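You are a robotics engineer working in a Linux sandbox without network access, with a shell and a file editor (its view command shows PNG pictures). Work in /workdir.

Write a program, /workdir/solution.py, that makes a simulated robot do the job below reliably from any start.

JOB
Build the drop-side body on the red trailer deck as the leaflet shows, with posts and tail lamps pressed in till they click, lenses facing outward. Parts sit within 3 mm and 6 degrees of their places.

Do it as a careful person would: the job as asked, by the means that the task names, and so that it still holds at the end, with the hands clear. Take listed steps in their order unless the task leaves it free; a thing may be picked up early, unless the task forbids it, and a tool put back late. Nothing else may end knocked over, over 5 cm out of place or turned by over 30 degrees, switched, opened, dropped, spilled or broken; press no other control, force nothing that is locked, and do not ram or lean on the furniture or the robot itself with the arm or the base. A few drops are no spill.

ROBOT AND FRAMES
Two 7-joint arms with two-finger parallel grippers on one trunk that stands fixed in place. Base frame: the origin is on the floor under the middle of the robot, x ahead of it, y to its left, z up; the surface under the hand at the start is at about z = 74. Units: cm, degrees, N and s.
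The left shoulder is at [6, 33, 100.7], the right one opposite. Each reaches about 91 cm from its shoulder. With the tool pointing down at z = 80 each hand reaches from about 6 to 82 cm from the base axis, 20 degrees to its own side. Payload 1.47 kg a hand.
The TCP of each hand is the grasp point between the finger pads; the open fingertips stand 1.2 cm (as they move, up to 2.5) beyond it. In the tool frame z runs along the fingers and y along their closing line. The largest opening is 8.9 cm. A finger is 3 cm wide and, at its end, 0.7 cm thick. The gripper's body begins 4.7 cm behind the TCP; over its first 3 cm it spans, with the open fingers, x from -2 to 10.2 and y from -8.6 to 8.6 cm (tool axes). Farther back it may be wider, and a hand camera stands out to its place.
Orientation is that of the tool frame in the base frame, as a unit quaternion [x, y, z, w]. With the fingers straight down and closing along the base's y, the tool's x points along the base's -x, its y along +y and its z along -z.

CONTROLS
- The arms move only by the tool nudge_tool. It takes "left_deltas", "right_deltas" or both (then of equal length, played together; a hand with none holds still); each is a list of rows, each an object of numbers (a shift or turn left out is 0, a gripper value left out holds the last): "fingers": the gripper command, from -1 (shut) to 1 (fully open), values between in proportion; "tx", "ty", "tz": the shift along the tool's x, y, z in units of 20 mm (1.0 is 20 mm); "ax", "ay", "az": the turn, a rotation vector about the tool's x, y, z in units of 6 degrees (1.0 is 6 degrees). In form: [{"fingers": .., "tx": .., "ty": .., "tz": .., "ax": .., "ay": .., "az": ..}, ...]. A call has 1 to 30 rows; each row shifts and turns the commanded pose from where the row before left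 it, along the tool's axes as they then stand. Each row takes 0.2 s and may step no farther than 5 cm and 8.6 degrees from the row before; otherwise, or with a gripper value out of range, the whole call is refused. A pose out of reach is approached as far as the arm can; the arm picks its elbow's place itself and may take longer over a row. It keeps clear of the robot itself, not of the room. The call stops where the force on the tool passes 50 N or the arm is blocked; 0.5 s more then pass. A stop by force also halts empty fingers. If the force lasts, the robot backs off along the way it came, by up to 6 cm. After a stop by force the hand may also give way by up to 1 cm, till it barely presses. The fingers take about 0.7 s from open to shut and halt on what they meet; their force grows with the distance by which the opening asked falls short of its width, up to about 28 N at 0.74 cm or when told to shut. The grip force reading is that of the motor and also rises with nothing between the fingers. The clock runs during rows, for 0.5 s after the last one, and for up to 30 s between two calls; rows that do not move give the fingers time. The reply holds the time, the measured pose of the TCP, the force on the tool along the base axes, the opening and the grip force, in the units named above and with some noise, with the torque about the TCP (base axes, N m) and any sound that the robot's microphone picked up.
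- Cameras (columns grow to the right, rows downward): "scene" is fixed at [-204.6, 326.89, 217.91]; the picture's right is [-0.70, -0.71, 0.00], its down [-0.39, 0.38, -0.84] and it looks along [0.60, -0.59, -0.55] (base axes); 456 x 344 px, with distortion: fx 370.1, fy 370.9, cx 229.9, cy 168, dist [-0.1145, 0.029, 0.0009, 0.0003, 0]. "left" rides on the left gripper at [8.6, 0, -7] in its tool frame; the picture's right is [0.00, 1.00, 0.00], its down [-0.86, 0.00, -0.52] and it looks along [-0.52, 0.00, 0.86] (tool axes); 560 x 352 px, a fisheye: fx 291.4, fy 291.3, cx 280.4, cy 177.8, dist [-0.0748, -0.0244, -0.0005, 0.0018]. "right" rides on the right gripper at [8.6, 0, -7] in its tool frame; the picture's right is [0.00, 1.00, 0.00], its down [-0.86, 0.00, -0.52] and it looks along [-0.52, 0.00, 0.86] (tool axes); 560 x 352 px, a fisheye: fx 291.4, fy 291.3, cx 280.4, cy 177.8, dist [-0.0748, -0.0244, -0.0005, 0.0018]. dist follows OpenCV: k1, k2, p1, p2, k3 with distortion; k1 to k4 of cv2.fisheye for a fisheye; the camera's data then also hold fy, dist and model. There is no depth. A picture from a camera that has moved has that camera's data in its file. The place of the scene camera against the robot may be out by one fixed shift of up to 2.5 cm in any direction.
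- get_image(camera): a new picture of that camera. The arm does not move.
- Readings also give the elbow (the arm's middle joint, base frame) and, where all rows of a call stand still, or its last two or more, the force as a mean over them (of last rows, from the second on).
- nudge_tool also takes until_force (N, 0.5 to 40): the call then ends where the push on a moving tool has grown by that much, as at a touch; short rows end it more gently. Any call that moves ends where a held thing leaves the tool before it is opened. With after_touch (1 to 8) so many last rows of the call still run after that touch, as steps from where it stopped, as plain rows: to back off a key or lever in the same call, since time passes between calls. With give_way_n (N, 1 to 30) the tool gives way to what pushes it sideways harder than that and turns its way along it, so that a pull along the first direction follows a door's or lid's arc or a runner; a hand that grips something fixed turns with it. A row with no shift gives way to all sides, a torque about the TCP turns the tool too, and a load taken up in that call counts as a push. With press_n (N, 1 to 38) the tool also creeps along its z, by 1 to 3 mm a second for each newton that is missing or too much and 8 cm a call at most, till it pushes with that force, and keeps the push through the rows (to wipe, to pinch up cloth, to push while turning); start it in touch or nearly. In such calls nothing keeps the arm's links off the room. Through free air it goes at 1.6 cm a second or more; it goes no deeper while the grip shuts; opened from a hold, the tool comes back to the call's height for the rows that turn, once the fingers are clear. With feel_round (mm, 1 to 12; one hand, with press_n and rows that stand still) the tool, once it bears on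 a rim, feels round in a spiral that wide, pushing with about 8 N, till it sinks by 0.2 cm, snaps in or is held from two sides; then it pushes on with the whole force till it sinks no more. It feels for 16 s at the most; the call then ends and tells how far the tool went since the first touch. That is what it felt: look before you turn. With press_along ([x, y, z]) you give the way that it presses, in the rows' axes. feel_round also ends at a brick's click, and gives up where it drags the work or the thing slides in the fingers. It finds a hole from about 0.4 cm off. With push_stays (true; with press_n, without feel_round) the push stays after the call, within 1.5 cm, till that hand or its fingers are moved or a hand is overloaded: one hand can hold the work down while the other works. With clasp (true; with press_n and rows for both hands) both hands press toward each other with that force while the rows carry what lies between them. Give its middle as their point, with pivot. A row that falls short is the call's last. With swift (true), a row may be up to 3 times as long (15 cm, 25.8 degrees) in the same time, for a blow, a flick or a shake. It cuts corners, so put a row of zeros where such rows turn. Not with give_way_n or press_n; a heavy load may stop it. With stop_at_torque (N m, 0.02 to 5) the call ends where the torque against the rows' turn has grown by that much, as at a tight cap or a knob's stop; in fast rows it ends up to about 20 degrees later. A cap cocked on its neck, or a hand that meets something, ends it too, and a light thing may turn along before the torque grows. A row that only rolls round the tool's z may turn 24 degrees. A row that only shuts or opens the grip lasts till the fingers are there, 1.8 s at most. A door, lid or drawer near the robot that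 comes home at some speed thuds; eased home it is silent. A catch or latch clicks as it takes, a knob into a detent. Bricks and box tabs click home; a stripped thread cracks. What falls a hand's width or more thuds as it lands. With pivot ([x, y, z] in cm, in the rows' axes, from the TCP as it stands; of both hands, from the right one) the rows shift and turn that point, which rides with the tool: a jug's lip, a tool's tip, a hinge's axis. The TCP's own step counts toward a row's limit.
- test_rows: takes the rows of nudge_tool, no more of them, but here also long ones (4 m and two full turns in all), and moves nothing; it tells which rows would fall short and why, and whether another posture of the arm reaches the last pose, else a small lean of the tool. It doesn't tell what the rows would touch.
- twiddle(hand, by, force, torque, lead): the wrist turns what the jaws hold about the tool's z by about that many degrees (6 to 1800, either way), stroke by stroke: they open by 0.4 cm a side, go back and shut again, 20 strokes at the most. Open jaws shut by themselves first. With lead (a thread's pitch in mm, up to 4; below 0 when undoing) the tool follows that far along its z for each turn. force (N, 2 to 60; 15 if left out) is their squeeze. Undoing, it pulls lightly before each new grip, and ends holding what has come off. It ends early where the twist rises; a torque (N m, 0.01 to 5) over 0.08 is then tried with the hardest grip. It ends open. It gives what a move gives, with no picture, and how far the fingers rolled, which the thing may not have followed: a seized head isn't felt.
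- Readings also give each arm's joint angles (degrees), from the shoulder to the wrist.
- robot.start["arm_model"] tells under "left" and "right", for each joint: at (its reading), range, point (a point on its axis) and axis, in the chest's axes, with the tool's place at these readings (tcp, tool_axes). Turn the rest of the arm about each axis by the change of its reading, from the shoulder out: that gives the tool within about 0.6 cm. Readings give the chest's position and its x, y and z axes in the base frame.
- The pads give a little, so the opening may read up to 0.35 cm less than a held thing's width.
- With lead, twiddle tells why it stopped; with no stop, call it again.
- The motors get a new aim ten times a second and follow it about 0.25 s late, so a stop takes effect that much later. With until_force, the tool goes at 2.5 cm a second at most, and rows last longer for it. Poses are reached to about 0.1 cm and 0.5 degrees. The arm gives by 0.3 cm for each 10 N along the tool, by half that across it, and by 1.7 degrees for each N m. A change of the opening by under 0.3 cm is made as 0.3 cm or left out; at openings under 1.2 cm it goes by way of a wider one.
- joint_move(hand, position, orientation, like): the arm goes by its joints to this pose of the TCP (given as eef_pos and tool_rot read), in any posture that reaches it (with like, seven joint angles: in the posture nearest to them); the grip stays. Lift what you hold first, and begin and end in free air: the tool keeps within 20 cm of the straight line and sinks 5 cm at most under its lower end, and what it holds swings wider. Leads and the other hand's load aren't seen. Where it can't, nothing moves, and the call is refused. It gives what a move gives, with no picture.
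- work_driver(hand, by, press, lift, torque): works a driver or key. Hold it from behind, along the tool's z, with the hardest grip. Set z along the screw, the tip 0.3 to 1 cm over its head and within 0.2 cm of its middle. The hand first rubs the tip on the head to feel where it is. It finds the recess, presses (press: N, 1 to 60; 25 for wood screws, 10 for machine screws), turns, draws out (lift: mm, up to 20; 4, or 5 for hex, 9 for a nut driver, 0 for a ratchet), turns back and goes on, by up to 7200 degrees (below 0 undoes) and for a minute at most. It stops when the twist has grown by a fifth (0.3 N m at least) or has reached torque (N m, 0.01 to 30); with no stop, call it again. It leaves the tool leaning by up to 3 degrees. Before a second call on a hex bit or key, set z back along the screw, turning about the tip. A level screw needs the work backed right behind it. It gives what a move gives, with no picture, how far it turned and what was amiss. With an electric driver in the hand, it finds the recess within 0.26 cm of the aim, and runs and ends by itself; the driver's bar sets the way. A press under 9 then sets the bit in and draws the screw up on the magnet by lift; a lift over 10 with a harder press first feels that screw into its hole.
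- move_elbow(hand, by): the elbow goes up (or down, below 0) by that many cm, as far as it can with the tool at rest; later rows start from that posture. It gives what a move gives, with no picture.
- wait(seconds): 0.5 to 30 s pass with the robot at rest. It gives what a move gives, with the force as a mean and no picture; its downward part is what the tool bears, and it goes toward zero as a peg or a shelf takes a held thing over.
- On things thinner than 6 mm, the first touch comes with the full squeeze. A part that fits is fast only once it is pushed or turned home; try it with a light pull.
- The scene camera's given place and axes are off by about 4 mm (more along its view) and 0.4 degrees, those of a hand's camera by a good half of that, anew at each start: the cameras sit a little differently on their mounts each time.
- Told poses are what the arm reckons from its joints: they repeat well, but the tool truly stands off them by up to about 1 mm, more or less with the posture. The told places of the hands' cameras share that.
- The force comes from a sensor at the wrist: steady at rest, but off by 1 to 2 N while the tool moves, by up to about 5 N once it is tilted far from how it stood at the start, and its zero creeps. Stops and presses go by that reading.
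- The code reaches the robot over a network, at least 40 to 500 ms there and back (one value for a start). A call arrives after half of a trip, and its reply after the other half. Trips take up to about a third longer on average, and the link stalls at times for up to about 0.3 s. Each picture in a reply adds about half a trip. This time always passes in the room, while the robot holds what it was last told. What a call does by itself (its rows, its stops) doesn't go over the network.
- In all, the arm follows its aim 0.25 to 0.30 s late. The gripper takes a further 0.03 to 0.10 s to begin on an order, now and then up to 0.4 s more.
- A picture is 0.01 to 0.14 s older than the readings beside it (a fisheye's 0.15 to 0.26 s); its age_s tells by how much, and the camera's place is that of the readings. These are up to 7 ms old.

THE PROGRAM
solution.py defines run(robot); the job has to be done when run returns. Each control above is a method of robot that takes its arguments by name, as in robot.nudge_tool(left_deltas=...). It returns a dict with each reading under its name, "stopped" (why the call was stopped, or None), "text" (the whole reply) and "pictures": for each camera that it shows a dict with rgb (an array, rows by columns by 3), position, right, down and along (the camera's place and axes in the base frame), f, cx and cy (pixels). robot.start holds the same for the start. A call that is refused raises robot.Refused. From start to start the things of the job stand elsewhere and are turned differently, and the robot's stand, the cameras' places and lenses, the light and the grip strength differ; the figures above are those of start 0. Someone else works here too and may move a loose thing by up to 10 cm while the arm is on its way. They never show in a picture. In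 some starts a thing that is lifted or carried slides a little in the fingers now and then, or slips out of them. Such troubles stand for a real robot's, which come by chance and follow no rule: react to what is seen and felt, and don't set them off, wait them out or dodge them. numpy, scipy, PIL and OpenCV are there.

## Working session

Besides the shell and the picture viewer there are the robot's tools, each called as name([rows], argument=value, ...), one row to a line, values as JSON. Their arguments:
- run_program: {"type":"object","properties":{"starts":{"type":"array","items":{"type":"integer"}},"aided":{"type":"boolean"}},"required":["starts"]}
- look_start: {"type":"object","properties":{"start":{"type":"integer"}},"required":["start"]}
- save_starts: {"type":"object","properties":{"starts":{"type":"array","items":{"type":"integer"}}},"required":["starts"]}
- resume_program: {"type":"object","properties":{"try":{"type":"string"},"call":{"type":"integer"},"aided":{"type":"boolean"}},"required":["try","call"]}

Start 0 reads:
clock: 0.0
left_eef_pos: [45.66, 66.01, 102.89]
left_tool_rot: [-0.001, 1.0, 0.0, 0.0]
left_wrist_force: [0.0, 0.0, 0.0]
left_wrist_torque: [0.0, 0.0, 0.0]
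left_width: 8.89
left_grip_force: 0.0
left_joint angles: [-13.7, 8.2, -28.2, 97.8, 4.0, 74.9, 137.4]
left_elbow: [13.92, 37.49, 128.97]
right_eef_pos: [40.66, -22.18, 106.0]
right_tool_rot: [0.0, 1.0, 0.0, 0.0]
right_wrist_force: [0.0, 0.0, 0.0]
right_wrist_torque: [0.0, 0.0, 0.0]
right_width: 8.89
right_grip_force: 0.0
right_joint angles: [64.7, -29.9, -36.8, 123.3, -17.6, 81.8, -145.7]
right_elbow: [4.2, -44.29, 128.19]
chest position: [-0.0, 0.01, 100.71]
chest axes: [[1.0, 0.0004, 0.0], [-0.0004, 1.0, 0.0], [0.0, 0.0, 1.0]]
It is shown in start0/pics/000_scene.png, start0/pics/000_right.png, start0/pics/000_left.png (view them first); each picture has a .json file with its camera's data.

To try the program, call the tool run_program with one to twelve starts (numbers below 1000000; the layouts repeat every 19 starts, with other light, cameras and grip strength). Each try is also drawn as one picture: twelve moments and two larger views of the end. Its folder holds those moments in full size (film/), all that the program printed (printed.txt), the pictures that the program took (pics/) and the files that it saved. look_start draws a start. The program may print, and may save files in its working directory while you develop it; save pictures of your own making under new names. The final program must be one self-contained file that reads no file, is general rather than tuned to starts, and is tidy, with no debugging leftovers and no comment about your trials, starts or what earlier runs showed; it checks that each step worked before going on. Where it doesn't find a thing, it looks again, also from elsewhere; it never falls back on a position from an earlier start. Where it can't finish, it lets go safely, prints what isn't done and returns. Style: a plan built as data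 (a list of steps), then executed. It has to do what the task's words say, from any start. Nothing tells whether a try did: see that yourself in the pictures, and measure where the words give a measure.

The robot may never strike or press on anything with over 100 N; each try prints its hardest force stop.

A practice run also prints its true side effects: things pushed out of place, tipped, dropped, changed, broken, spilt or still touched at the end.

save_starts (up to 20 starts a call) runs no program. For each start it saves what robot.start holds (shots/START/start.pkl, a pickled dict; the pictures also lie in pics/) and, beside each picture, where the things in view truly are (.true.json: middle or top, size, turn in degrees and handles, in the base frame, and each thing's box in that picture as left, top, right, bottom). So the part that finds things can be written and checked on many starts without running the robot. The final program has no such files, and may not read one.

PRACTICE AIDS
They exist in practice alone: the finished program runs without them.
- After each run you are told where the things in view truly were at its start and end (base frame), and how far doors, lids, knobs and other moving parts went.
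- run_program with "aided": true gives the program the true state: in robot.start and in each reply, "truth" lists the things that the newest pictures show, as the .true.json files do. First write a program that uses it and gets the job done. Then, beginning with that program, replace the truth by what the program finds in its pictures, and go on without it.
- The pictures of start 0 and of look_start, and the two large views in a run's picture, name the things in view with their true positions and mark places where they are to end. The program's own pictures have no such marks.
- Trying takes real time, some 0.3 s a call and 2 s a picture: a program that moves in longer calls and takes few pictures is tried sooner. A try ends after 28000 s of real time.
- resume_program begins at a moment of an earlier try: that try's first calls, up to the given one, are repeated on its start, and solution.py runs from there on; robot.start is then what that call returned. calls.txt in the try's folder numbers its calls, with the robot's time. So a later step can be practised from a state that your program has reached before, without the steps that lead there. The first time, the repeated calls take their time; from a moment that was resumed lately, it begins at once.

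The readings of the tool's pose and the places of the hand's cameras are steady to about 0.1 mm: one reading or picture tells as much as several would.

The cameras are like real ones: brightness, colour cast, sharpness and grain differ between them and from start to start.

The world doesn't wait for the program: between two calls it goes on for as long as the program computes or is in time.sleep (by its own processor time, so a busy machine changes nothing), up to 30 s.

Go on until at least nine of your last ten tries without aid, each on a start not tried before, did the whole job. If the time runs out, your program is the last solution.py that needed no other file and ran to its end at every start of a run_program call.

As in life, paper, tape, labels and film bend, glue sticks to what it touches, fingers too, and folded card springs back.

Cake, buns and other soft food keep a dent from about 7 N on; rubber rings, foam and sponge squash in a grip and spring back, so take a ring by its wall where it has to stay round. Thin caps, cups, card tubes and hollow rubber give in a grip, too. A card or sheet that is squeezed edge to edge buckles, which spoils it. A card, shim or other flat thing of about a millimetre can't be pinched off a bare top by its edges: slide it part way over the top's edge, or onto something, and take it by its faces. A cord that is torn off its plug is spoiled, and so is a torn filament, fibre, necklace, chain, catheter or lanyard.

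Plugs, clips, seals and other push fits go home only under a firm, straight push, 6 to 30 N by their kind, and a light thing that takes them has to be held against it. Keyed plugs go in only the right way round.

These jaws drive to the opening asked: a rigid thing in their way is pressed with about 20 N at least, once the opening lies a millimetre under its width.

```bash
cd /workdir; ls -laR . | head -50; cat start0/pics/*.json; nproc; free -g; python3 -c "import cv2, scipy, numpy; print(cv2.__version__, scipy.__version__, numpy.__version__)"; pip list 2>/dev/null
```

```text
.:
total 16
drwxr-xr-x  4 agent agent 4096 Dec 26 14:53 .
drwxr-xr-x 22 root  root  4096 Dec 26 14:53 ..
drwxr-xr-x  2 agent agent 4096 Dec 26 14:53 pics
drwxr-xr-x  3 agent agent 4096 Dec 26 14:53 start0

./pics:
total 8
drwxr-xr-x 2 agent agent 4096 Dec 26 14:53 .
drwxr-xr-x 4 agent agent 4096 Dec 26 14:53 ..

./start0:
total 12
drwxr-xr-x 3 agent agent 4096 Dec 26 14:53 .
drwxr-xr-x 4 agent agent 4096 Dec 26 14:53 ..
drwxr-xr-x 2 agent agent 4096 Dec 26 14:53 pics

./start0/pics:
total 756
drwxr-xr-x 2 agent agent   4096 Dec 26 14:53 .
drwxr-xr-x 3 agent agent   4096 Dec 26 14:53 ..
-rw-r--r-- 1 agent agent    268 Jan  1  1970 000_left.json
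-rw-r--r-- 1 agent agent 278670 Jan  1  1970 000_left.png
-rw-r--r-- 1 agent agent    271 Jan  1  1970 000_right.json
-rw-r--r-- 1 agent agent 301328 Jan  1  1970 000_right.png
-rw-r--r-- 1 agent agent    274 Jan  1  1970 000_scene.json
-rw-r--r-- 1 agent agent 164822 Jan  1  1970 000_scene.png
{"position": [37.1, 66.1, 109.9], "right": [-0.0016, 1.0, 0.0003], "down": [0.8554, 0.0012, 0.5179], "along": [0.5179, 0.0011, -0.8554], "f": 291.4, "cx": 280.4, "cy": 177.8, "fy": 291.3, "dist": [-0.0748, -0.0244, -0.0005, 0.0018], "model": "fisheye", "age_s": 0.197}{"position": [32.08, -22.26, 112.89], "right": [-0.001, 1.0, 0.0007], "down": [0.8549, 0.0005, 0.5187], "along": [0.5187, 0.0011, -0.8549], "f": 291.4, "cx": 280.4, "cy": 177.8, "fy": 291.3, "dist": [-0.0748, -0.0244, -0.0005, 0.0018], "model": "fisheye", "age_s": 0.194}{"position": [-204.6, 326.89, 217.91], "right": [-0.6999, -0.7142, 0.0], "down": [-0.3908, 0.383, -0.837], "along": [0.5978, -0.5858, -0.5472], "f": 370.1, "cx": 229.9, "cy": 168.0, "fy": 370.9, "dist": [-0.1145, 0.029, 0.0009, 0.0003, 0], "model": "radial", "age_s": 0.039}2
               total        used        free      shared  buff/cache   available
Mem:               3           0           3           0           0           3
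Swap:              0           0           0
4.12.0 1.16.1 2.3.5
```

View /workdir/start0/pics/000_scene.png

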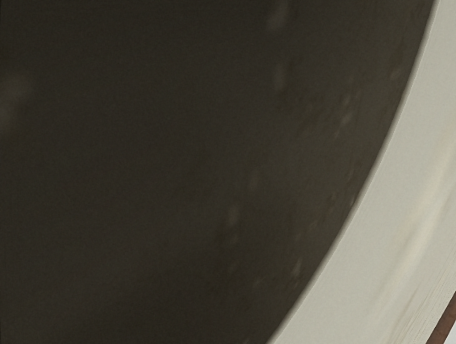

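View /workdir/start0/pics/000_right.png

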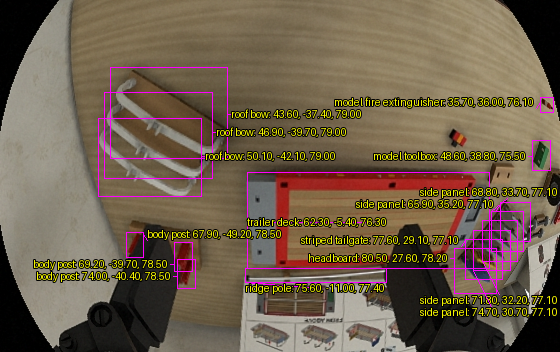

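View /workdir/start0/pics/000_left.png

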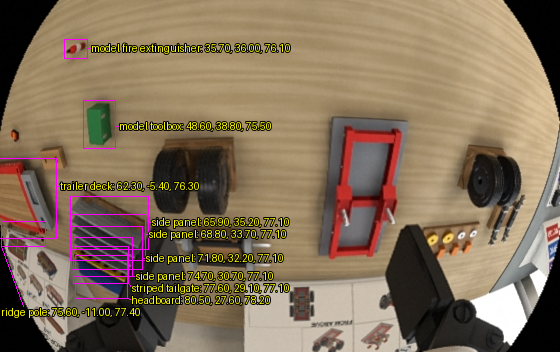

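save_starts(starts=[0,1,2,3,4,5,6,7,8,9,10,11,12,13,14,15,16,17,18])

```text
shots/0: start.pkl, pics/000_scene.true.json, pics/000_right.true.json, pics/000_left.true.json
shots/1: start.pkl, pics/000_scene.true.json, pics/000_right.true.json, pics/000_left.true.json
shots/2: start.pkl, pics/000_scene.true.json, pics/000_right.true.json, pics/000_left.true.json
shots/3: start.pkl, pics/000_scene.true.json, pics/000_right.true.json, pics/000_left.true.json
shots/4: start.pkl, pics/000_scene.true.json, pics/000_right.true.json, pics/000_left.true.json
shots/5: start.pkl, pics/000_scene.true.json, pics/000_right.true.json, pics/000_left.true.json
shots/6: start.pkl, pics/000_scene.true.json, pics/000_right.true.json, pics/000_left.true.json
shots/7: start.pkl, pics/000_scene.true.json, pics/000_right.true.json, pics/000_left.true.json
shots/8: start.pkl, pics/000_scene.true.json, pics/000_right.true.json, pics/000_left.true.json
shots/9: start.pkl, pics/000_scene.true.json, pics/000_right.true.json, pics/000_left.true.json
shots/10: start.pkl, pics/000_scene.true.json, pics/000_right.true.json, pics/000_left.true.json
shots/11: start.pkl, pics/000_scene.true.json, pics/000_right.true.json, pics/000_left.true.json
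shots/12: start.pkl, pics/000_scene.true.json, pics/000_right.true.json, pics/000_left.true.json
shots/13: start.pkl, pics/000_scene.true.json, pics/000_right.true.json, pics/000_left.true.json
shots/14: start.pkl, pics/000_scene.true.json, pics/000_right.true.json, pics/000_left.true.json
shots/15: start.pkl, pics/000_scene.true.json, pics/000_right.true.json, pics/000_left.true.json
shots/16: start.pkl, pics/000_scene.true.json, pics/000_right.true.json, pics/000_left.true.json
shots/17: start.pkl, pics/000_scene.true.json, pics/000_right.true.json, pics/000_left.true.json
shots/18: start.pkl, pics/000_scene.true.json, pics/000_right.true.json, pics/000_left.true.json
```

```bash
cd /workdir; ls shots/0/pics; for c in scene right left; do echo; echo $c; cat shots/0/pics/000_$c.true.json; done; python3 -c "
import pickle
d=pickle.load(open('shots/0/start.pkl','rb'))
for k,v in d.items():
    if k!='pictures': print(k, ':', v)
for k,v in d['pictures'].items(): print(k, {a:(b if a!='rgb' else b.shape) for a,b in v.items()})
"
```

```text
000_left.json
000_left.png
000_left.true.json
000_right.json
000_right.png
000_right.true.json
000_scene.json
000_scene.png
000_scene.true.json

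scene
{"time_s": 0.0, "things": [{"name": "trailer deck", "centre": [62.3, -5.4, 76.3], "size": [43.4, 18.2, 4.6], "yaw": -91.0, "tilt": 0, "foot_top_z": [74.0, 78.6]}, {"name": "side panel", "centre": [65.9, 35.2, 77.1], "size": [15.1, 0.6, 4.6], "yaw": -117.0, "tilt": 0, "foot_top_z": [74.8, 79.4]}, {"name": "side panel", "centre": [68.8, 33.7, 77.1], "size": [15.1, 0.6, 4.6], "yaw": -117.0, "tilt": 0, "foot_top_z": [74.8, 79.4]}, {"name": "side panel", "centre": [71.8, 32.2, 77.1], "size": [15.1, 0.6, 4.6], "yaw": -117.0, "tilt": 0, "foot_top_z": [74.8, 79.4]}, {"name": "side panel", "centre": [74.7, 30.7, 77.1], "size": [15.1, 0.6, 4.6], "yaw": -117.0, "tilt": 0, "foot_top_z": [74.8, 79.4]}, {"name": "striped tailgate", "centre": [77.6, 29.1, 77.1], "size": [15.1, 0.6, 4.6], "yaw": -117.0, "tilt": 0, "foot_top_z": [74.8, 79.4]}, {"name": "headboard", "centre": [80.5, 27.6, 78.2], "size": [15.1, 0.6, 6.8], "yaw": -117.0, "tilt": 0, "foot_top_z": [74.8, 81.6]}, {"name": "roof bow", "centre": [43.6, -37.4, 79.0], "size": [17.4, 1.4, 8.0], "yaw": -127.0, "tilt": 0, "foot_top_z": [75.0, 83.0]}, {"name": "roof bow", "centre": [46.9, -39.7, 79.0], "size": [17.4, 1.4, 8.0], "yaw": -127.0, "tilt": 0, "foot_top_z": [75.0, 83.0]}, {"name": "roof bow", "centre": [50.1, -42.1, 79.0], "size": [17.4, 1.4, 8.0], "yaw": -127.0, "tilt": 0, "foot_top_z": [75.0, 83.0]}, {"name": "ridge pole", "centre": [75.6, -11.0, 77.4], "size": [35.6, 1.2, 1.2], "yaw": -88.0, "tilt": 11, "foot_top_z": [76.7, 78.1]}, {"name": "model toolbox", "centre": [48.6, 38.8, 75.5], "size": [2.9, 5.7, 3.1], "yaw": -99.0, "tilt": 0, "foot_top_z": [74.0, 77.1]}, {"name": "model fire extinguisher", "centre": [35.7, 36.0, 76.1], "size": [1.4, 1.4, 4.3], "yaw": -87.0, "tilt": 0, "foot_top_z": [74.0, 78.3]}, {"name":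 "body post", "centre": [69.2, -39.7, 78.5], "size": [1.6, 1.6, 7.6], "yaw": -98.0, "tilt": 0, "foot_top_z": [74.7, 82.3]}, {"name": "body post", "centre": [74.0, -40.4, 78.5], "size": [1.6, 1.6, 7.6], "yaw": -98.0, "tilt": 0, "foot_top_z": [74.7, 82.3]}, {"name": "body post", "centre": [67.9, -49.2, 78.5], "size": [1.6, 1.6, 7.6], "yaw": -98.0, "tilt": 0, "foot_top_z": [74.7, 82.3]}]}
right
{"time_s": 0.0, "things": [{"name": "trailer deck", "centre": [62.3, -5.4, 76.3], "size": [43.4, 18.2, 4.6], "yaw": -91.0, "tilt": 0, "foot_top_z": [74.0, 78.6], "box": [247, 172, 489, 268]}, {"name": "side panel", "centre": [65.9, 35.2, 77.1], "size": [15.1, 0.6, 4.6], "yaw": -117.0, "tilt": 0, "foot_top_z": [74.8, 79.4], "box": [500, 202, 530, 241]}, {"name": "side panel", "centre": [68.8, 33.7, 77.1], "size": [15.1, 0.6, 4.6], "yaw": -117.0, "tilt": 0, "foot_top_z": [74.8, 79.4], "box": [491, 211, 523, 251]}, {"name": "side panel", "centre": [71.8, 32.2, 77.1], "size": [15.1, 0.6, 4.6], "yaw": -117.0, "tilt": 0, "foot_top_z": [74.8, 79.4], "box": [482, 220, 517, 261]}, {"name": "side panel", "centre": [74.7, 30.7, 77.1], "size": [15.1, 0.6, 4.6], "yaw": -117.0, "tilt": 0, "foot_top_z": [74.8, 79.4], "box": [473, 230, 510, 270]}, {"name": "striped tailgate", "centre": [77.6, 29.1, 77.1], "size": [15.1, 0.6, 4.6], "yaw": -117.0, "tilt": 0, "foot_top_z": [74.8, 79.4], "box": [465, 239, 502, 279]}, {"name": "headboard", "centre": [80.5, 27.6, 78.2], "size": [15.1, 0.6, 6.8], "yaw": -117.0, "tilt": 0, "foot_top_z": [74.8, 81.6], "box": [454, 248, 496, 293]}, {"name": "roof bow", "centre": [43.6, -37.4, 79.0], "size": [17.4, 1.4, 8.0], "yaw": -127.0, "tilt": 0, "foot_top_z": [75.0, 83.0], "box": [110, 67, 227, 158]}, {"name": "roof bow", "centre": [46.9, -39.7, 79.0], "size": [17.4, 1.4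, 8.0], "yaw": -127.0, "tilt": 0, "foot_top_z": [75.0, 83.0], "box": [104, 92, 212, 178]}, {"name": "roof bow", "centre": [50.1, -42.1, 79.0], "size": [17.4, 1.4, 8.0], "yaw": -127.0, "tilt": 0, "foot_top_z": [75.0, 83.0], "box": [98, 118, 201, 196]}, {"name": "ridge pole", "centre": [75.6, -11.0, 77.4], "size": [35.6, 1.2, 1.2], "yaw": -88.0, "tilt": 11, "foot_top_z": [76.7, 78.1], "box": [245, 268, 386, 282]}, {"name": "model toolbox", "centre": [48.6, 38.8, 75.5], "size": [2.9, 5.7, 3.1], "yaw": -99.0, "tilt": 0, "foot_top_z": [74.0, 77.1], "box": [532, 140, 550, 170]}, {"name": "model fire extinguisher", "centre": [35.7, 36.0, 76.1], "size": [1.4, 1.4, 4.3], "yaw": -87.0, "tilt": 0, "foot_top_z": [74.0, 78.3], "box": [540, 97, 553, 112]}, {"name": "body post", "centre": [69.2, -39.7, 78.5], "size": [1.6, 1.6, 7.6], "yaw": -98.0, "tilt": 0, "foot_top_z": [74.7, 82.3], "box": [174, 242, 192, 271]}, {"name": "body post", "centre": [74.0, -40.4, 78.5], "size": [1.6, 1.6, 7.6], "yaw": -98.0, "tilt": 0, "foot_top_z": [74.7, 82.3], "box": [177, 259, 195, 288]}, {"name": "body post", "centre": [67.9, -49.2, 78.5], "size": [1.6, 1.6, 7.6], "yaw": -98.0, "tilt": 0, "foot_top_z": [74.7, 82.3], "box": [126, 232, 143, 257]}]}
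left
{"time_s": 0.0, "things": [{"name": "trailer deck", "centre": [62.3, -5.4, 76.3], "size": [43.4, 18.2, 4.6], "yaw": -91.0, "tilt": 0, "foot_top_z": [74.0, 78.6], "box": [-6, 158, 56, 238]}, {"name": "side panel", "centre": [65.9, 35.2, 77.1], "size": [15.1, 0.6, 4.6], "yaw": -117.0, "tilt": 0, "foot_top_z": [74.8, 79.4], "box": [70, 196, 148, 249]}, {"name": "side panel", "centre": [68.8, 33.7, 77.1], "size": [15.1, 0.6, 4.6], "yaw": -117.0, "tilt": 0, "foot_top_z": [74.8, 79.4], "box": [70, 214, 145, 260]}, {"name": "side panel", "centre": [71.8, 32.2, 77.1], "size": [15.1, 0.6, 4.6], "yaw": -117.0, "tilt": 0, "foot_top_z": [74.8, 79.4], "box": [71, 226, 142, 269]}, {"name": "side panel", "centre": [74.7, 30.7, 77.1], "size": [15.1, 0.6, 4.6], "yaw": -117.0, "tilt": 0, "foot_top_z": [74.8, 79.4], "box": [73, 237, 132, 276]}, {"name": "striped tailgate", "centre": [77.6, 29.1, 77.1], "size": [15.1, 0.6, 4.6], "yaw": -117.0, "tilt": 0, "foot_top_z": [74.8, 79.4], "box": [73, 246, 128, 283]}, {"name": "headboard", "centre": [80.5, 27.6, 78.2], "size": [15.1, 0.6, 6.8], "yaw": -117.0, "tilt": 0, "foot_top_z": [74.8, 81.6], "box": [75, 255, 127, 298]}, {"name": "roof bow", "centre": [43.6, -37.4, 79.0], "size": [17.4, 1.4, 8.0], "yaw": -127.0, "tilt": 0, "foot_top_z": [75.0, 83.0]}, {"name": "roof bow", "centre": [46.9, -39.7, 79.0], "size": [17.4, 1.4, 8.0], "yaw": -127.0, "tilt": 0, "foot_top_z": [75.0, 83.0]}, {"name": "roof bow", "centre": [50.1, -42.1, 79.0], "size": [17.4, 1.4, 8.0], "yaw": -127.0, "tilt": 0, "foot_top_z": [75.0, 83.0]}, {"name": "ridge pole", "centre": [75.6, -11.0, 77.4], "size": [35.6, 1.2, 1.2], "yaw": -88.0, "tilt": 11, "foot_top_z": [76.7, 78.1], "box": [1, 221, 45, 246]}, {"name": "model toolbox", "centre": [48.6, 38.8, 75.5], "size": [2.9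, 5.7, 3.1], "yaw": -99.0, "tilt": 0, "foot_top_z": [74.0, 77.1], "box": [83, 100, 115, 148]}, {"name": "model fire extinguisher", "centre": [35.7, 36.0, 76.1], "size": [1.4, 1.4, 4.3], "yaw": -87.0, "tilt": 0, "foot_top_z": [74.0, 78.3], "box": [64, 39, 87, 58]}, {"name": "body post", "centre": [69.2, -39.7, 78.5], "size": [1.6, 1.6, 7.6], "yaw": -98.0, "tilt": 0, "foot_top_z": [74.7, 82.3]}, {"name": "body post", "centre": [74.0, -40.4, 78.5], "size": [1.6, 1.6, 7.6], "yaw": -98.0, "tilt": 0, "foot_top_z": [74.7, 82.3]}, {"name": "body post", "centre": [67.9, -49.2, 78.5], "size": [1.6, 1.6, 7.6], "yaw": -98.0, "tilt": 0, "foot_top_z": [74.7, 82.3]}]}stopped : None
text : clock: 0.0
left_eef_pos: [45.66, 66.01, 102.89]
left_tool_rot: [-0.001, 1.0, 0.0, 0.0]
left_wrist_force: [0.0, 0.0, 0.0]
left_wrist_torque: [0.0, 0.0, 0.0]
left_width: 8.89
left_grip_force: 0.0
left_joint angles: [-13.7, 8.2, -28.2, 97.8, 4.0, 74.9, 137.4]
left_elbow: [13.92, 37.49, 128.97]
right_eef_pos: [40.66, -22.18, 106.0]
right_tool_rot: [0.0, 1.0, 0.0, 0.0]
right_wrist_force: [0.0, 0.0, 0.0]
right_wrist_torque: [0.0, 0.0, 0.0]
right_width: 8.89
right_grip_force: 0.0
right_joint angles: [64.7, -29.9, -36.8, 123.3, -17.6, 81.8, -145.7]
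right_elbow: [4.2, -44.29, 128.19]
chest position: [-0.0, 0.01, 100.71]
chest axes: [[1.0, 0.0004, 0.0], [-0.0004, 1.0, 0.0], [0.0, 0.0, 1.0]]
clock : 0.0
left_eef_pos : [45.66, 66.01, 102.89]
left_tool_rot : [-0.001, 1.0, 0.0, 0.0]
left_wrist_force : [0.0, 0.0, 0.0]
left_wrist_torque : [0.0, 0.0, 0.0]
left_width : 8.89
left_grip_force : 0.0
left_joint angles : [-13.7, 8.2, -28.2, 97.8, 4.0, 74.9, 137.4]
left_elbow : [13.92, 37.49, 128.97]
right_eef_pos : [40.66, -22.18, 106.0]
right_tool_rot : [0.0, 1.0, 0.0, 0.0]
right_wrist_force : [0.0, 0.0, 0.0]
right_wrist_torque : [0.0, 0.0, 0.0]
right_width : 8.89
right_grip_force : 0.0
right_joint angles : [64.7, -29.9, -36.8, 123.3, -17.6, 81.8, -145.7]
right_elbow : [4.2, -44.29, 128.19]
chest position : [-0.0, 0.01, 100.71]
chest axes : [[1.0, 0.0004, 0.0], [-0.0004, 1.0, 0.0], [0.0, 0.0, 1.0]]
arm_model : {'left': {'at': [-13.71, 8.22, -28.15, 97.85, 4.01, 74.93, 137.38], 'range': [[-175.0, 175.0], [-116.0, 118.0], [-175.0, 175.0], [-3.0, 181.0], [-175.0, 175.0], [-95.0, 178.0], [-175.0, 175.0]], 'point': [[6.0, 33.0, 0.0], [6.0, 33.0, 0.0], [10.07, 33.99, 29.0], [13.93, 37.49, 28.34], [40.1, 60.86, 26.89], [40.1, 60.86, 26.89], [45.69, 66.01, 17.19]], 'axis': [[0.0, 0.0, -1.0], [-0.2371, 0.9715, 0.0], [-0.139, -0.0339, -0.9897], [-0.6627, 0.7458, 0.0675], [-0.71, -0.6544, 0.2601], [-0.6777, 0.7353, 0.0], [0.0001, 0.0001, 1.0]], 'slides': [False, False, False, False, False, False, False], 'tcp': [45.69, 66.01, 2.21], 'tool_axes': [[-1.0, -0.0008, 0.0001], [-0.0008, 1.0, -0.0001], [-0.0001, -0.0001, -1.0]]}, 'right': {'at': [64.74, -29.92, -36.81, 123.26, -17.58, 81.82, -145.67], 'range': [[-175.0, 175.0], [-116.0, 118.0], [-175.0, 175.0], [-3.0, 181.0], [-175.0, 175.0], [-95.0, 178.0], [-175.0, 175.0]], 'point': [[6.0, -33.0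, 0.0], [6.0, -33.0, 0.0], [-0.24, -46.22, 25.4], [4.16, -44.26, 27.49], [34.34, -26.48, 29.96], [34.34, -26.48, 29.96], [40.63, -22.19, 20.27]], 'axis': [[0.0, 0.0, 1.0], [-0.9043, 0.4268, 0.0], [-0.2129, -0.451, 0.8668], [-0.5024, 0.8114, 0.2988], [0.8175, 0.5583, -0.1414], [-0.564, 0.8258, -0.0001], [0.0008, 0.0004, -1.0]], 'slides': [False, False, False, False, False, False, False], 'tcp': [40.64, -22.19, 5.29], 'tool_axes': [[-1.0, 0.0, -0.0008], [0.0, 1.0, 0.0004], [0.0008, 0.0004, -1.0]]}}
scene {'position': array([-204.6 ,  326.89,  217.91]), 'right': array([-0.6999, -0.7142,  0.    ]), 'down': array([-0.3908,  0.383 , -0.837 ]), 'along': array([ 0.5978, -0.5858, -0.5472]), 'f': 370.1, 'cx': 229.9, 'cy': 168.0, 'fy': 370.9, 'dist': array([-0.1145,  0.029 ,  0.0009,  0.0003,  0.    ]), 'model': 'radial', 'age_s': 0.039, 'rgb': (344, 456, 3)}
right {'position': array([ 32.08, -22.26, 112.89]), 'right': array([-1.e-03,  1.e+00,  7.e-04]), 'down': array([8.549e-01, 5.000e-04, 5.187e-01]), 'along': array([ 0.5187,  0.0011, -0.8549]), 'f': 291.4, 'cx': 280.4, 'cy': 177.8, 'fy': 291.3, 'dist': array([-0.0748, -0.0244, -0.0005,  0.0018]), 'model': 'fisheye', 'age_s': 0.194, 'rgb': (352, 560, 3)}
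left {'position': array([ 37.1,  66.1, 109.9]), 'right': array([-1.6e-03,  1.0e+00,  3.0e-04]), 'down': array([0.8554, 0.0012, 0.5179]), 'along': array([ 0.5179,  0.0011, -0.8554]), 'f': 291.4, 'cx': 280.4, 'cy': 177.8, 'fy': 291.3, 'dist': array([-0.0748, -0.0244, -0.0005,  0.0018]), 'model': 'fisheye', 'age_s': 0.197, 'rgb': (352, 560, 3)}
```

```bash
cd /workdir; mkdir -p v; cat > mont.py <<'E'
import cv2, numpy as np, sys
def montage(files, out, cols=3, scale=1.0):
    ims=[]
    for f in files:
        im=cv2.imread(f); im=cv2.resize(im,None,fx=scale,fy=scale,interpolation=cv2.INTER_CUBIC)
        cv2.putText(im,f[-30:],(5,15),0,0.45,(0,255,255),1); ims.append(im)
    h=max(i.shape[0] for i in ims); w=max(i.shape[1] for i in ims)
    rows=(len(ims)+cols-1)//cols
    M=np.zeros((rows*h,cols*w,3),np.uint8)
    for k,i in enumerate(ims):
        M[k//cols*h:k//cols*h+i.shape[0],k%cols*w:k%cols*w+i.shape[1]]=i
    cv2.imwrite(out,M)
if __name__=='__main__':
    montage(sys.argv[4:],sys.argv[1],int(sys.argv[2]),float(sys.argv[3]))
E
python3 mont.py v/a.png 4 1 $(for i in 1 2 3 4 5 6 7 8 9 10 11 12; do echo shots/$i/pics/000_scene.png; done)
python3 mont.py v/b.png 3 1 $(for i in 0 1 2 3 4 5 6 7 8; do echo shots/$i/pics/000_right.png; done)
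python3 - <<'E'
import json,pickle
for s in range(19):
    d=pickle.load(open(f'shots/{s}/start.pkl','rb'))
    print(s,d['left_eef_pos'],d['right_eef_pos'],d['right_tool_rot'], d['pictures']['scene']['position'])
    seen={}
    for c in ('scene','left','right'):
        for t in json.load(open(f'shots/{s}/pics/000_{c}.true.json'))['things']:
            seen[(t['name'],tuple(t['centre']))]=t
    print('   ', '; '.join(f"{t['name']} {t['centre'][:2]} {t['yaw']}" for t in seen.values() if t['name'] not in('roof bow','side panel')))
E
```

```text
0 [45.66, 66.01, 102.89] [40.66, -22.18, 106.0] [0.0, 1.0, 0.0, 0.0] [-204.6   326.89  217.91]
    trailer deck [62.3, -5.4] -91.0; striped tailgate [77.6, 29.1] -117.0; headboard [80.5, 27.6] -117.0; ridge pole [75.6, -11.0] -88.0; model toolbox [48.6, 38.8] -99.0; model fire extinguisher [35.7, 36.0] -87.0; body post [69.2, -39.7] -98.0; body post [74.0, -40.4] -98.0; body post [67.9, -49.2] -98.0
1 [38.71, 5.89, 107.35] [38.19, -26.1, 108.29] [0.001, 1.0, 0.001, -0.001] [-131.69  279.13  208.48]
    trailer deck [59.1, -11.0] -90.0; striped tailgate [74.4, 22.8] -90.0; headboard [77.7, 22.8] -90.0; ridge pole [76.1, -16.1] -99.0; model toolbox [34.5, 5.1] 94.0; model fire extinguisher [74.3, 6.8] 143.0; body post [68.8, -43.4] -106.0; body post [73.4, -44.7] -106.0; body post [67.5, -48.0] -106.0
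2 [36.99, 12.88, 110.01] [42.9, -17.27, 102.27] [-0.001, 1.0, 0.0, 0.0] [-181.88  322.55  158.59]
    trailer deck [48.4, -2.0] 153.0; striped tailgate [77.4, 36.7] -95.0; headboard [80.7, 36.4] -95.0; ridge pole [77.3, -2.0] -93.0; model toolbox [46.5, 33.9] 178.0; model fire extinguisher [62.7, 20.1] 91.0; body post [73.5, -33.5] -117.0; body post [77.8, -35.7] -117.0; body post [71.3, -37.8] -117.0
3 [40.99, 21.55, 107.58] [43.55, -15.63, 104.0] [0.0, 1.0, 0.0, 0.0] [-146.44  298.73  160.38]
    trailer deck [44.8, -4.8] 88.0; striped tailgate [73.0, 20.3] -91.0; headboard [76.3, 20.2] -91.0; ridge pole [74.5, -10.6] -94.0; model toolbox [53.8, 32.2] -103.0; model fire extinguisher [67.1, 37.3] -157.0; body post [74.6, -34.6] -119.0; body post [78.8, -37.0] -119.0; body post [72.2, -38.9] -119.0
4 [43.51, 15.88, 105.89] [36.39, -14.64, 108.01] [0.0, 1.0, 0.0, 0.001] [-111.81  303.67  204.65]
    trailer deck [62.8, -0.1] -91.0; striped tailgate [80.9, 32.5] -117.0; headboard [83.8, 31.0] -117.0; ridge pole [77.7, -6.9] -91.0; model toolbox [47.9, 22.5] 21.0; model fire extinguisher [67.2, 48.1] 35.0; body post [70.6, -33.8] -84.0; body post [75.3, -33.3] -84.0; body post [71.1, -38.6] -84.0
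5 [46.1, 4.22, 98.26] [22.74, -57.15, 105.7] [0.0, 1.0, 0.001, 0.0] [-159.97  293.19  221.8 ]
    trailer deck [44.6, -22.2] -2.0; striped tailgate [79.7, 17.1] -107.0; headboard [82.9, 16.1] -107.0; ridge pole [75.4, -18.0] -90.0; model toolbox [67.4, -6.1] -162.0; model fire extinguisher [57.3, 23.7] -2.0; body post [68.4, -41.1] -99.0; body post [73.1, -41.8] -99.0; body post [67.6, -45.8] -99.0
6 [34.57, 61.07, 107.69] [42.91, -17.31, 104.16] [0.0, 1.0, -0.001, 0.0] [-99.44 322.78 171.77]
    trailer deck [64.7, -1.1] -96.0; striped tailgate [79.3, 31.8] -95.0; headboard [82.6, 31.5] -95.0; ridge pole [79.1, 2.5] -90.0; model toolbox [48.5, 30.0] -148.0; model fire extinguisher [59.0, 41.5] 138.0; body post [72.5, -35.8] -80.0; body post [77.3, -35.0] -80.0; body post [73.4, -40.5] -80.0
7 [44.75, 67.12, 105.19] [43.18, -16.66, 106.48] [-0.001, 1.0, 0.0, 0.0] [-116.4   314.94  164.99]
    trailer deck [46.0, -5.8] -176.0; striped tailgate [73.8, 27.8] -92.0; headboard [77.1, 27.7] -92.0; ridge pole [73.2, -10.2] -95.0; model toolbox [55.2, 44.5] -143.0; model fire extinguisher [78.6, 15.2] -33.0; body post [73.3, -38.3] -68.0; body post [70.6, -44.6] -68.0; body post [72.5, -49.0] -68.0
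8 [44.91, 66.88, 105.16] [42.85, -17.31, 101.53] [-0.001, 1.0, 0.0, 0.0] [-172.77  274.6   160.9 ]
    trailer deck [47.0, -7.8] 7.0; striped tailgate [73.8, 30.0] -85.0; headboard [77.1, 30.3] -85.0; ridge pole [73.7, -9.2] -94.0; model toolbox [35.0, 30.2] -95.0; model fire extinguisher [73.6, 12.0] 119.0; body post [66.7, -32.9] -80.0; body post [71.4, -32.1] -80.0; body post [68.3, -42.4] -80.0
9 [39.3, 55.24, 106.2] [24.02, -56.24, 102.9] [0.0, 1.0, 0.0, 0.0] [-145.42  285.56  169.95]
    trailer deck [42.4, -16.0] -132.0; striped tailgate [76.8, 18.7] -92.0; headboard [80.1, 18.6] -92.0; ridge pole [73.8, -24.4] -99.0; model toolbox [78.2, 0.7] -59.0; model fire extinguisher [60.7, 32.8] -48.0; body post [72.1, -48.8] -122.0; body post [76.1, -51.3] -122.0; body post [69.5, -52.9] -122.0
10 [40.8, 52.72, 110.21] [22.28, -57.46, 101.27] [0.0, 1.0, 0.001, 0.0] [-152.2   298.38  223.18]
    trailer deck [59.9, -14.8] -88.0; striped tailgate [74.4, 24.4] -65.0; headboard [77.4, 25.8] -65.0; ridge pole [75.8, -19.5] -87.0; model toolbox [44.7, 12.9] 58.0; model fire extinguisher [74.4, 2.0] -42.0; body post [69.2, -46.6] -85.0; body post [74.0, -46.2] -85.0; body post [69.6, -51.4] -85.0
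11 [35.54, 60.09, 110.35] [40.84, -21.75, 104.33] [0.0, 1.0, 0.0, 0.0] [-123.3   324.4   137.06]
    trailer deck [58.7, -1.0] -80.0; striped tailgate [82.5, 33.0] -110.0; headboard [85.6, 31.9] -110.0; ridge pole [75.3, -4.8] -88.0; model toolbox [55.1, 48.7] 128.0; model fire extinguisher [33.7, 22.6] -175.0; body post [68.3, -35.3] -83.0; body post [73.1, -34.7] -83.0; body post [68.9, -40.0] -83.0
12 [45.19, 66.64, 105.27] [40.18, -22.91, 108.08] [-0.001, 1.0, 0.001, 0.0] [-188.14  315.79  145.12]
    trailer deck [44.7, -7.3] 32.0; striped tailgate [77.0, 28.2] -97.0; headboard [80.3, 27.8] -97.0; ridge pole [74.8, -6.9] -97.0; model toolbox [54.1, 44.5] -169.0; model fire extinguisher [88.3, 27.4] -99.0; body post [68.6, -30.9] -92.0; body post [73.4, -31.0] -92.0; body post [68.5, -35.7] -92.0
13 [33.66, 61.92, 102.82] [43.57, -15.64, 101.83] [0.0, 1.0, 0.0, 0.0] [-106.82  316.5   185.44]
    trailer deck [56.9, -1.0] -79.0; striped tailgate [74.4, 32.8] -90.0; headboard [77.7, 32.8] -90.0; ridge pole [75.9, 4.2] -92.0; model toolbox [54.0, 42.9] 97.0; model fire extinguisher [85.8, 24.9] 14.0; body post [68.9, -30.0] -106.0; body post [73.6, -31.4] -106.0; body post [67.6, -34.6] -106.0
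14 [39.51, 24.1, 110.15] [36.58, -13.93, 109.75] [0.0, 1.0, 0.0, 0.0] [-141.07  302.5   171.7 ]
    trailer deck [62.0, 0.7] -90.0; striped tailgate [76.9, 31.9] -99.0; headboard [80.1, 31.4] -99.0; ridge pole [77.9, -4.4] -86.0; model toolbox [40.0, 21.7] 58.0; model fire extinguisher [70.9, 45.6] 64.0; body post [71.7, -27.0] -115.0; body post [76.1, -29.0] -115.0; body post [69.7, -31.3] -115.0
15 [46.2, 26.88, 100.37] [41.83, -19.8, 107.26] [0.0, 1.0, 0.0, 0.0] [-122.83  307.56  175.05]
    trailer deck [48.5, -2.6] 26.0; striped tailgate [75.0, 26.0] -107.0; headboard [78.2, 25.0] -107.0; ridge pole [75.8, -12.9] -90.0; model toolbox [44.1, 26.8] -85.0; model fire extinguisher [49.0, 22.9] 91.0; body post [73.1, -37.8] -92.0; body post [77.9, -37.9] -92.0; body post [72.9, -42.6] -92.0
16 [44.5, 67.39, 98.22] [36.22, -14.92, 108.84] [0.0, 1.0, 0.0, 0.0] [-143.02  304.52  149.34]
    trailer deck [47.7, -7.0] 43.0; striped tailgate [74.5, 27.3] -93.0; headboard [77.8, 27.1] -93.0; ridge pole [75.9, -11.7] -93.0; model toolbox [52.2, 43.8] 90.0; model fire extinguisher [74.1, 41.4] -172.0; body post [66.8, -42.2] -88.0; body post [67.0, -47.0] -88.0; body post [71.8, -46.8] -88.0
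17 [38.81, 5.35, 107.11] [43.18, -31.37, 104.68] [0.0, 1.0, 0.0, 0.0] [-133.11  272.08  217.13]
    trailer deck [45.5, -23.6] 177.0; striped tailgate [76.4, 21.0] -83.0; headboard [79.7, 21.4] -83.0; ridge pole [71.7, -16.8] -94.0; model toolbox [38.3, -9.6] 89.0; model fire extinguisher [40.1, 8.8] -86.0; body post [71.7, -41.6] -75.0; body post [76.3, -40.3] -75.0; body post [72.9, -46.2] -75.0
18 [43.34, 16.08, 107.05] [42.24, -18.98, 104.56] [-0.002, 1.0, -0.001, 0.001] [-139.95  313.56  222.81]
    trailer deck [54.0, -14.5] -15.0; striped tailgate [79.9, 26.8] -87.0; headboard [83.2, 27.0] -87.0; ridge pole [81.6, -12.4] -88.0; model toolbox [39.6, 31.8] 179.0; model fire extinguisher [55.7, 36.9] -148.0; body post [73.3, -39.6] -101.0; body post [78.0, -40.5] -101.0; body post [72.4, -44.4] -101.0
```

View /workdir/v/a.png

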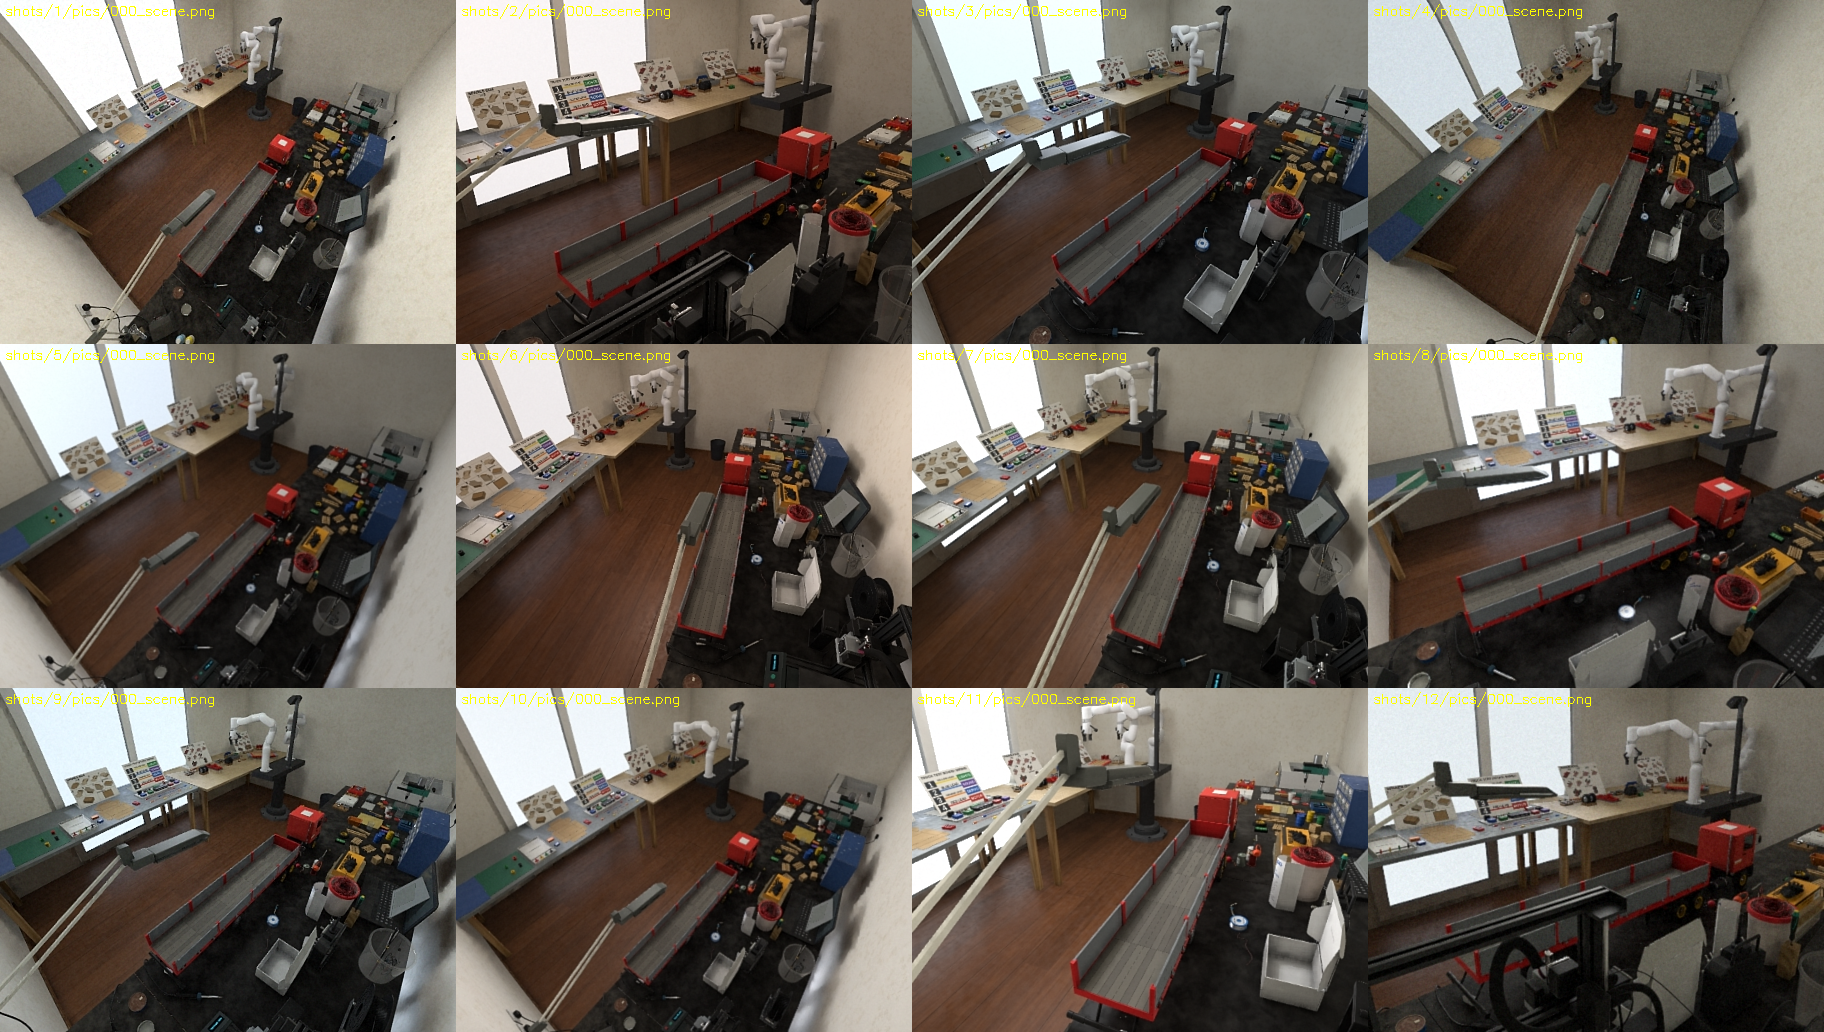

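View /workdir/v/b.png

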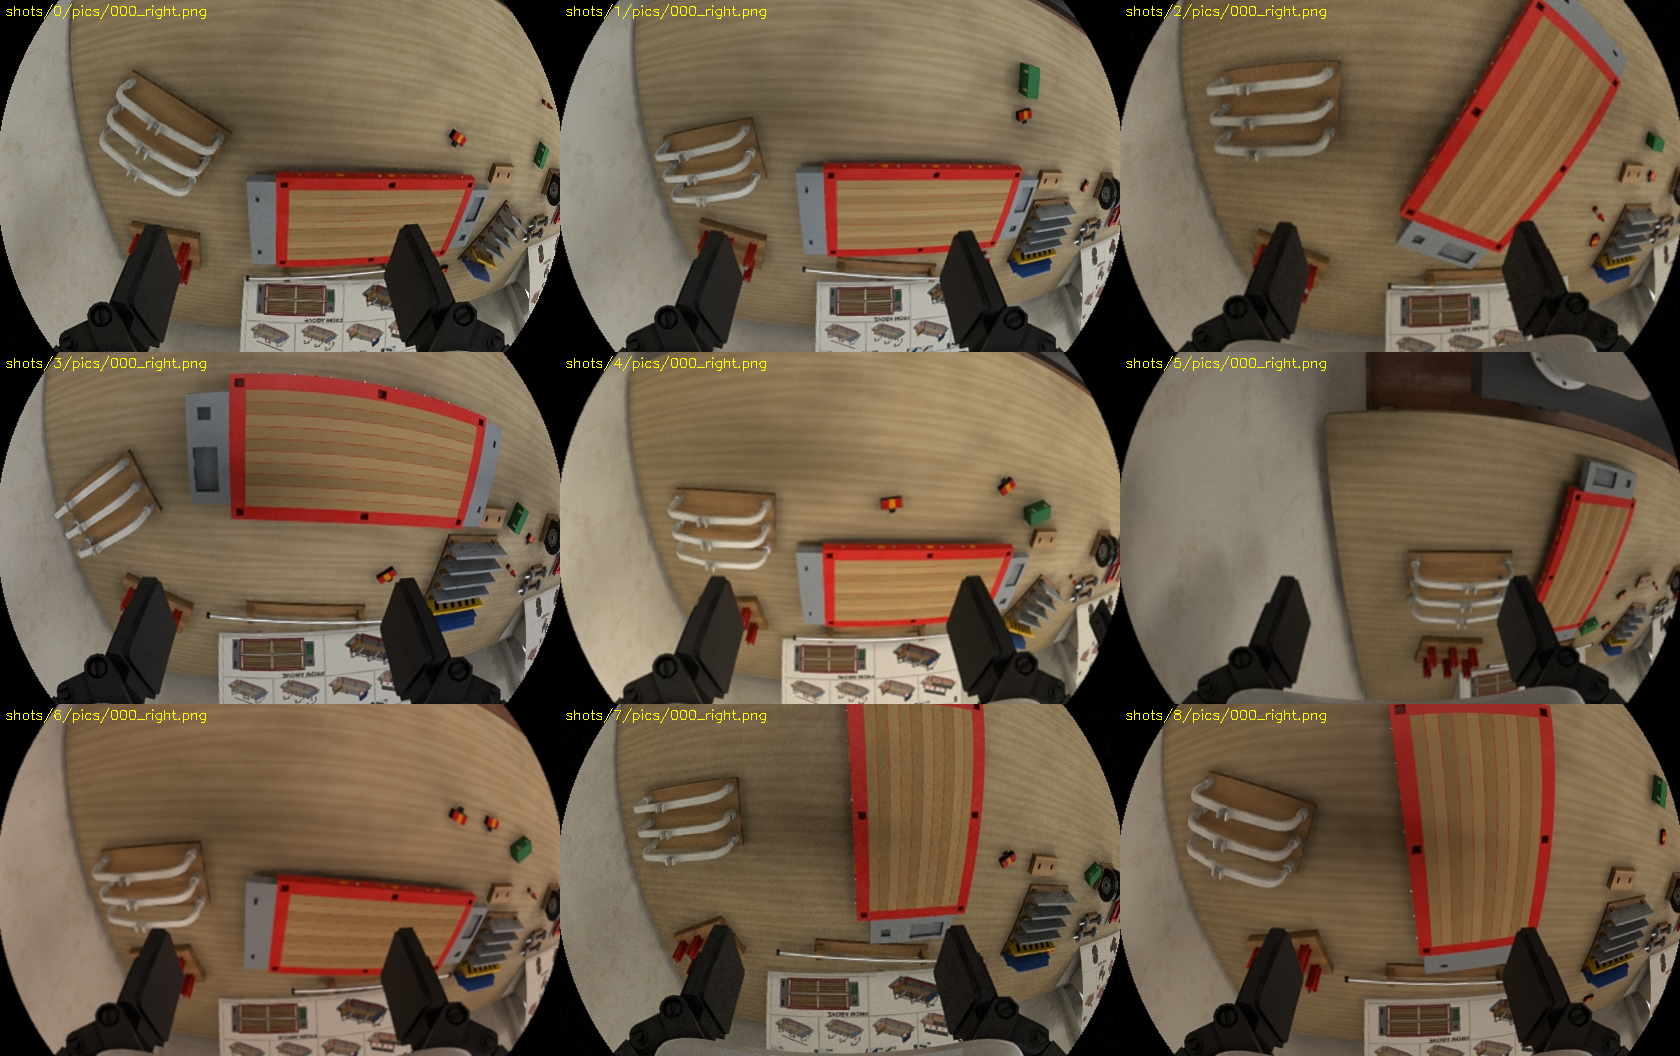

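look_start(start=3)

```text
clock: 0.0
left_eef_pos: [40.99, 21.55, 107.58]
left_tool_rot: [0.001, 1.0, -0.002, 0.0]
left_wrist_force: [0.0, 0.0, 0.0]
left_wrist_torque: [0.0, 0.0, 0.0]
left_width: 8.88
left_grip_force: 0.0
left_joint angles: [70.9, -30.4, -40.2, 119.6, -19.0, 84.8, -143.5]
left_elbow: [5.5, 44.9, 128.01]
right_eef_pos: [43.55, -15.63, 104.0]
right_tool_rot: [0.0, 1.0, 0.0, 0.0]
right_wrist_force: [0.0, 0.0, 0.0]
right_wrist_torque: [0.0, 0.0, 0.0]
right_width: 8.88
right_grip_force: 0.0
right_joint angles: [66.0, -16.1, -36.3, 118.1, -9.8, 75.2, -146.7]
right_elbow: [7.2, -38.0, 130.0]
chest position: [0.0, -0.02, 100.71]
chest axes: [[1.0, 0.0004, 0.0], [-0.0004, 1.0, 0.0], [0.0, 0.0, 1.0]]
pictures: runs/002_start3/pics/000_scene.png, runs/002_start3/pics/000_right.png, runs/002_start3/pics/000_left.png
```

```bash
cd /workdir; python3 mont.py v/b.png 3 1 $(for i in 1 2 3 4 5 14 15 17 18; do echo shots/$i/pics/000_left.png; done)
```

```text
(no output)
```

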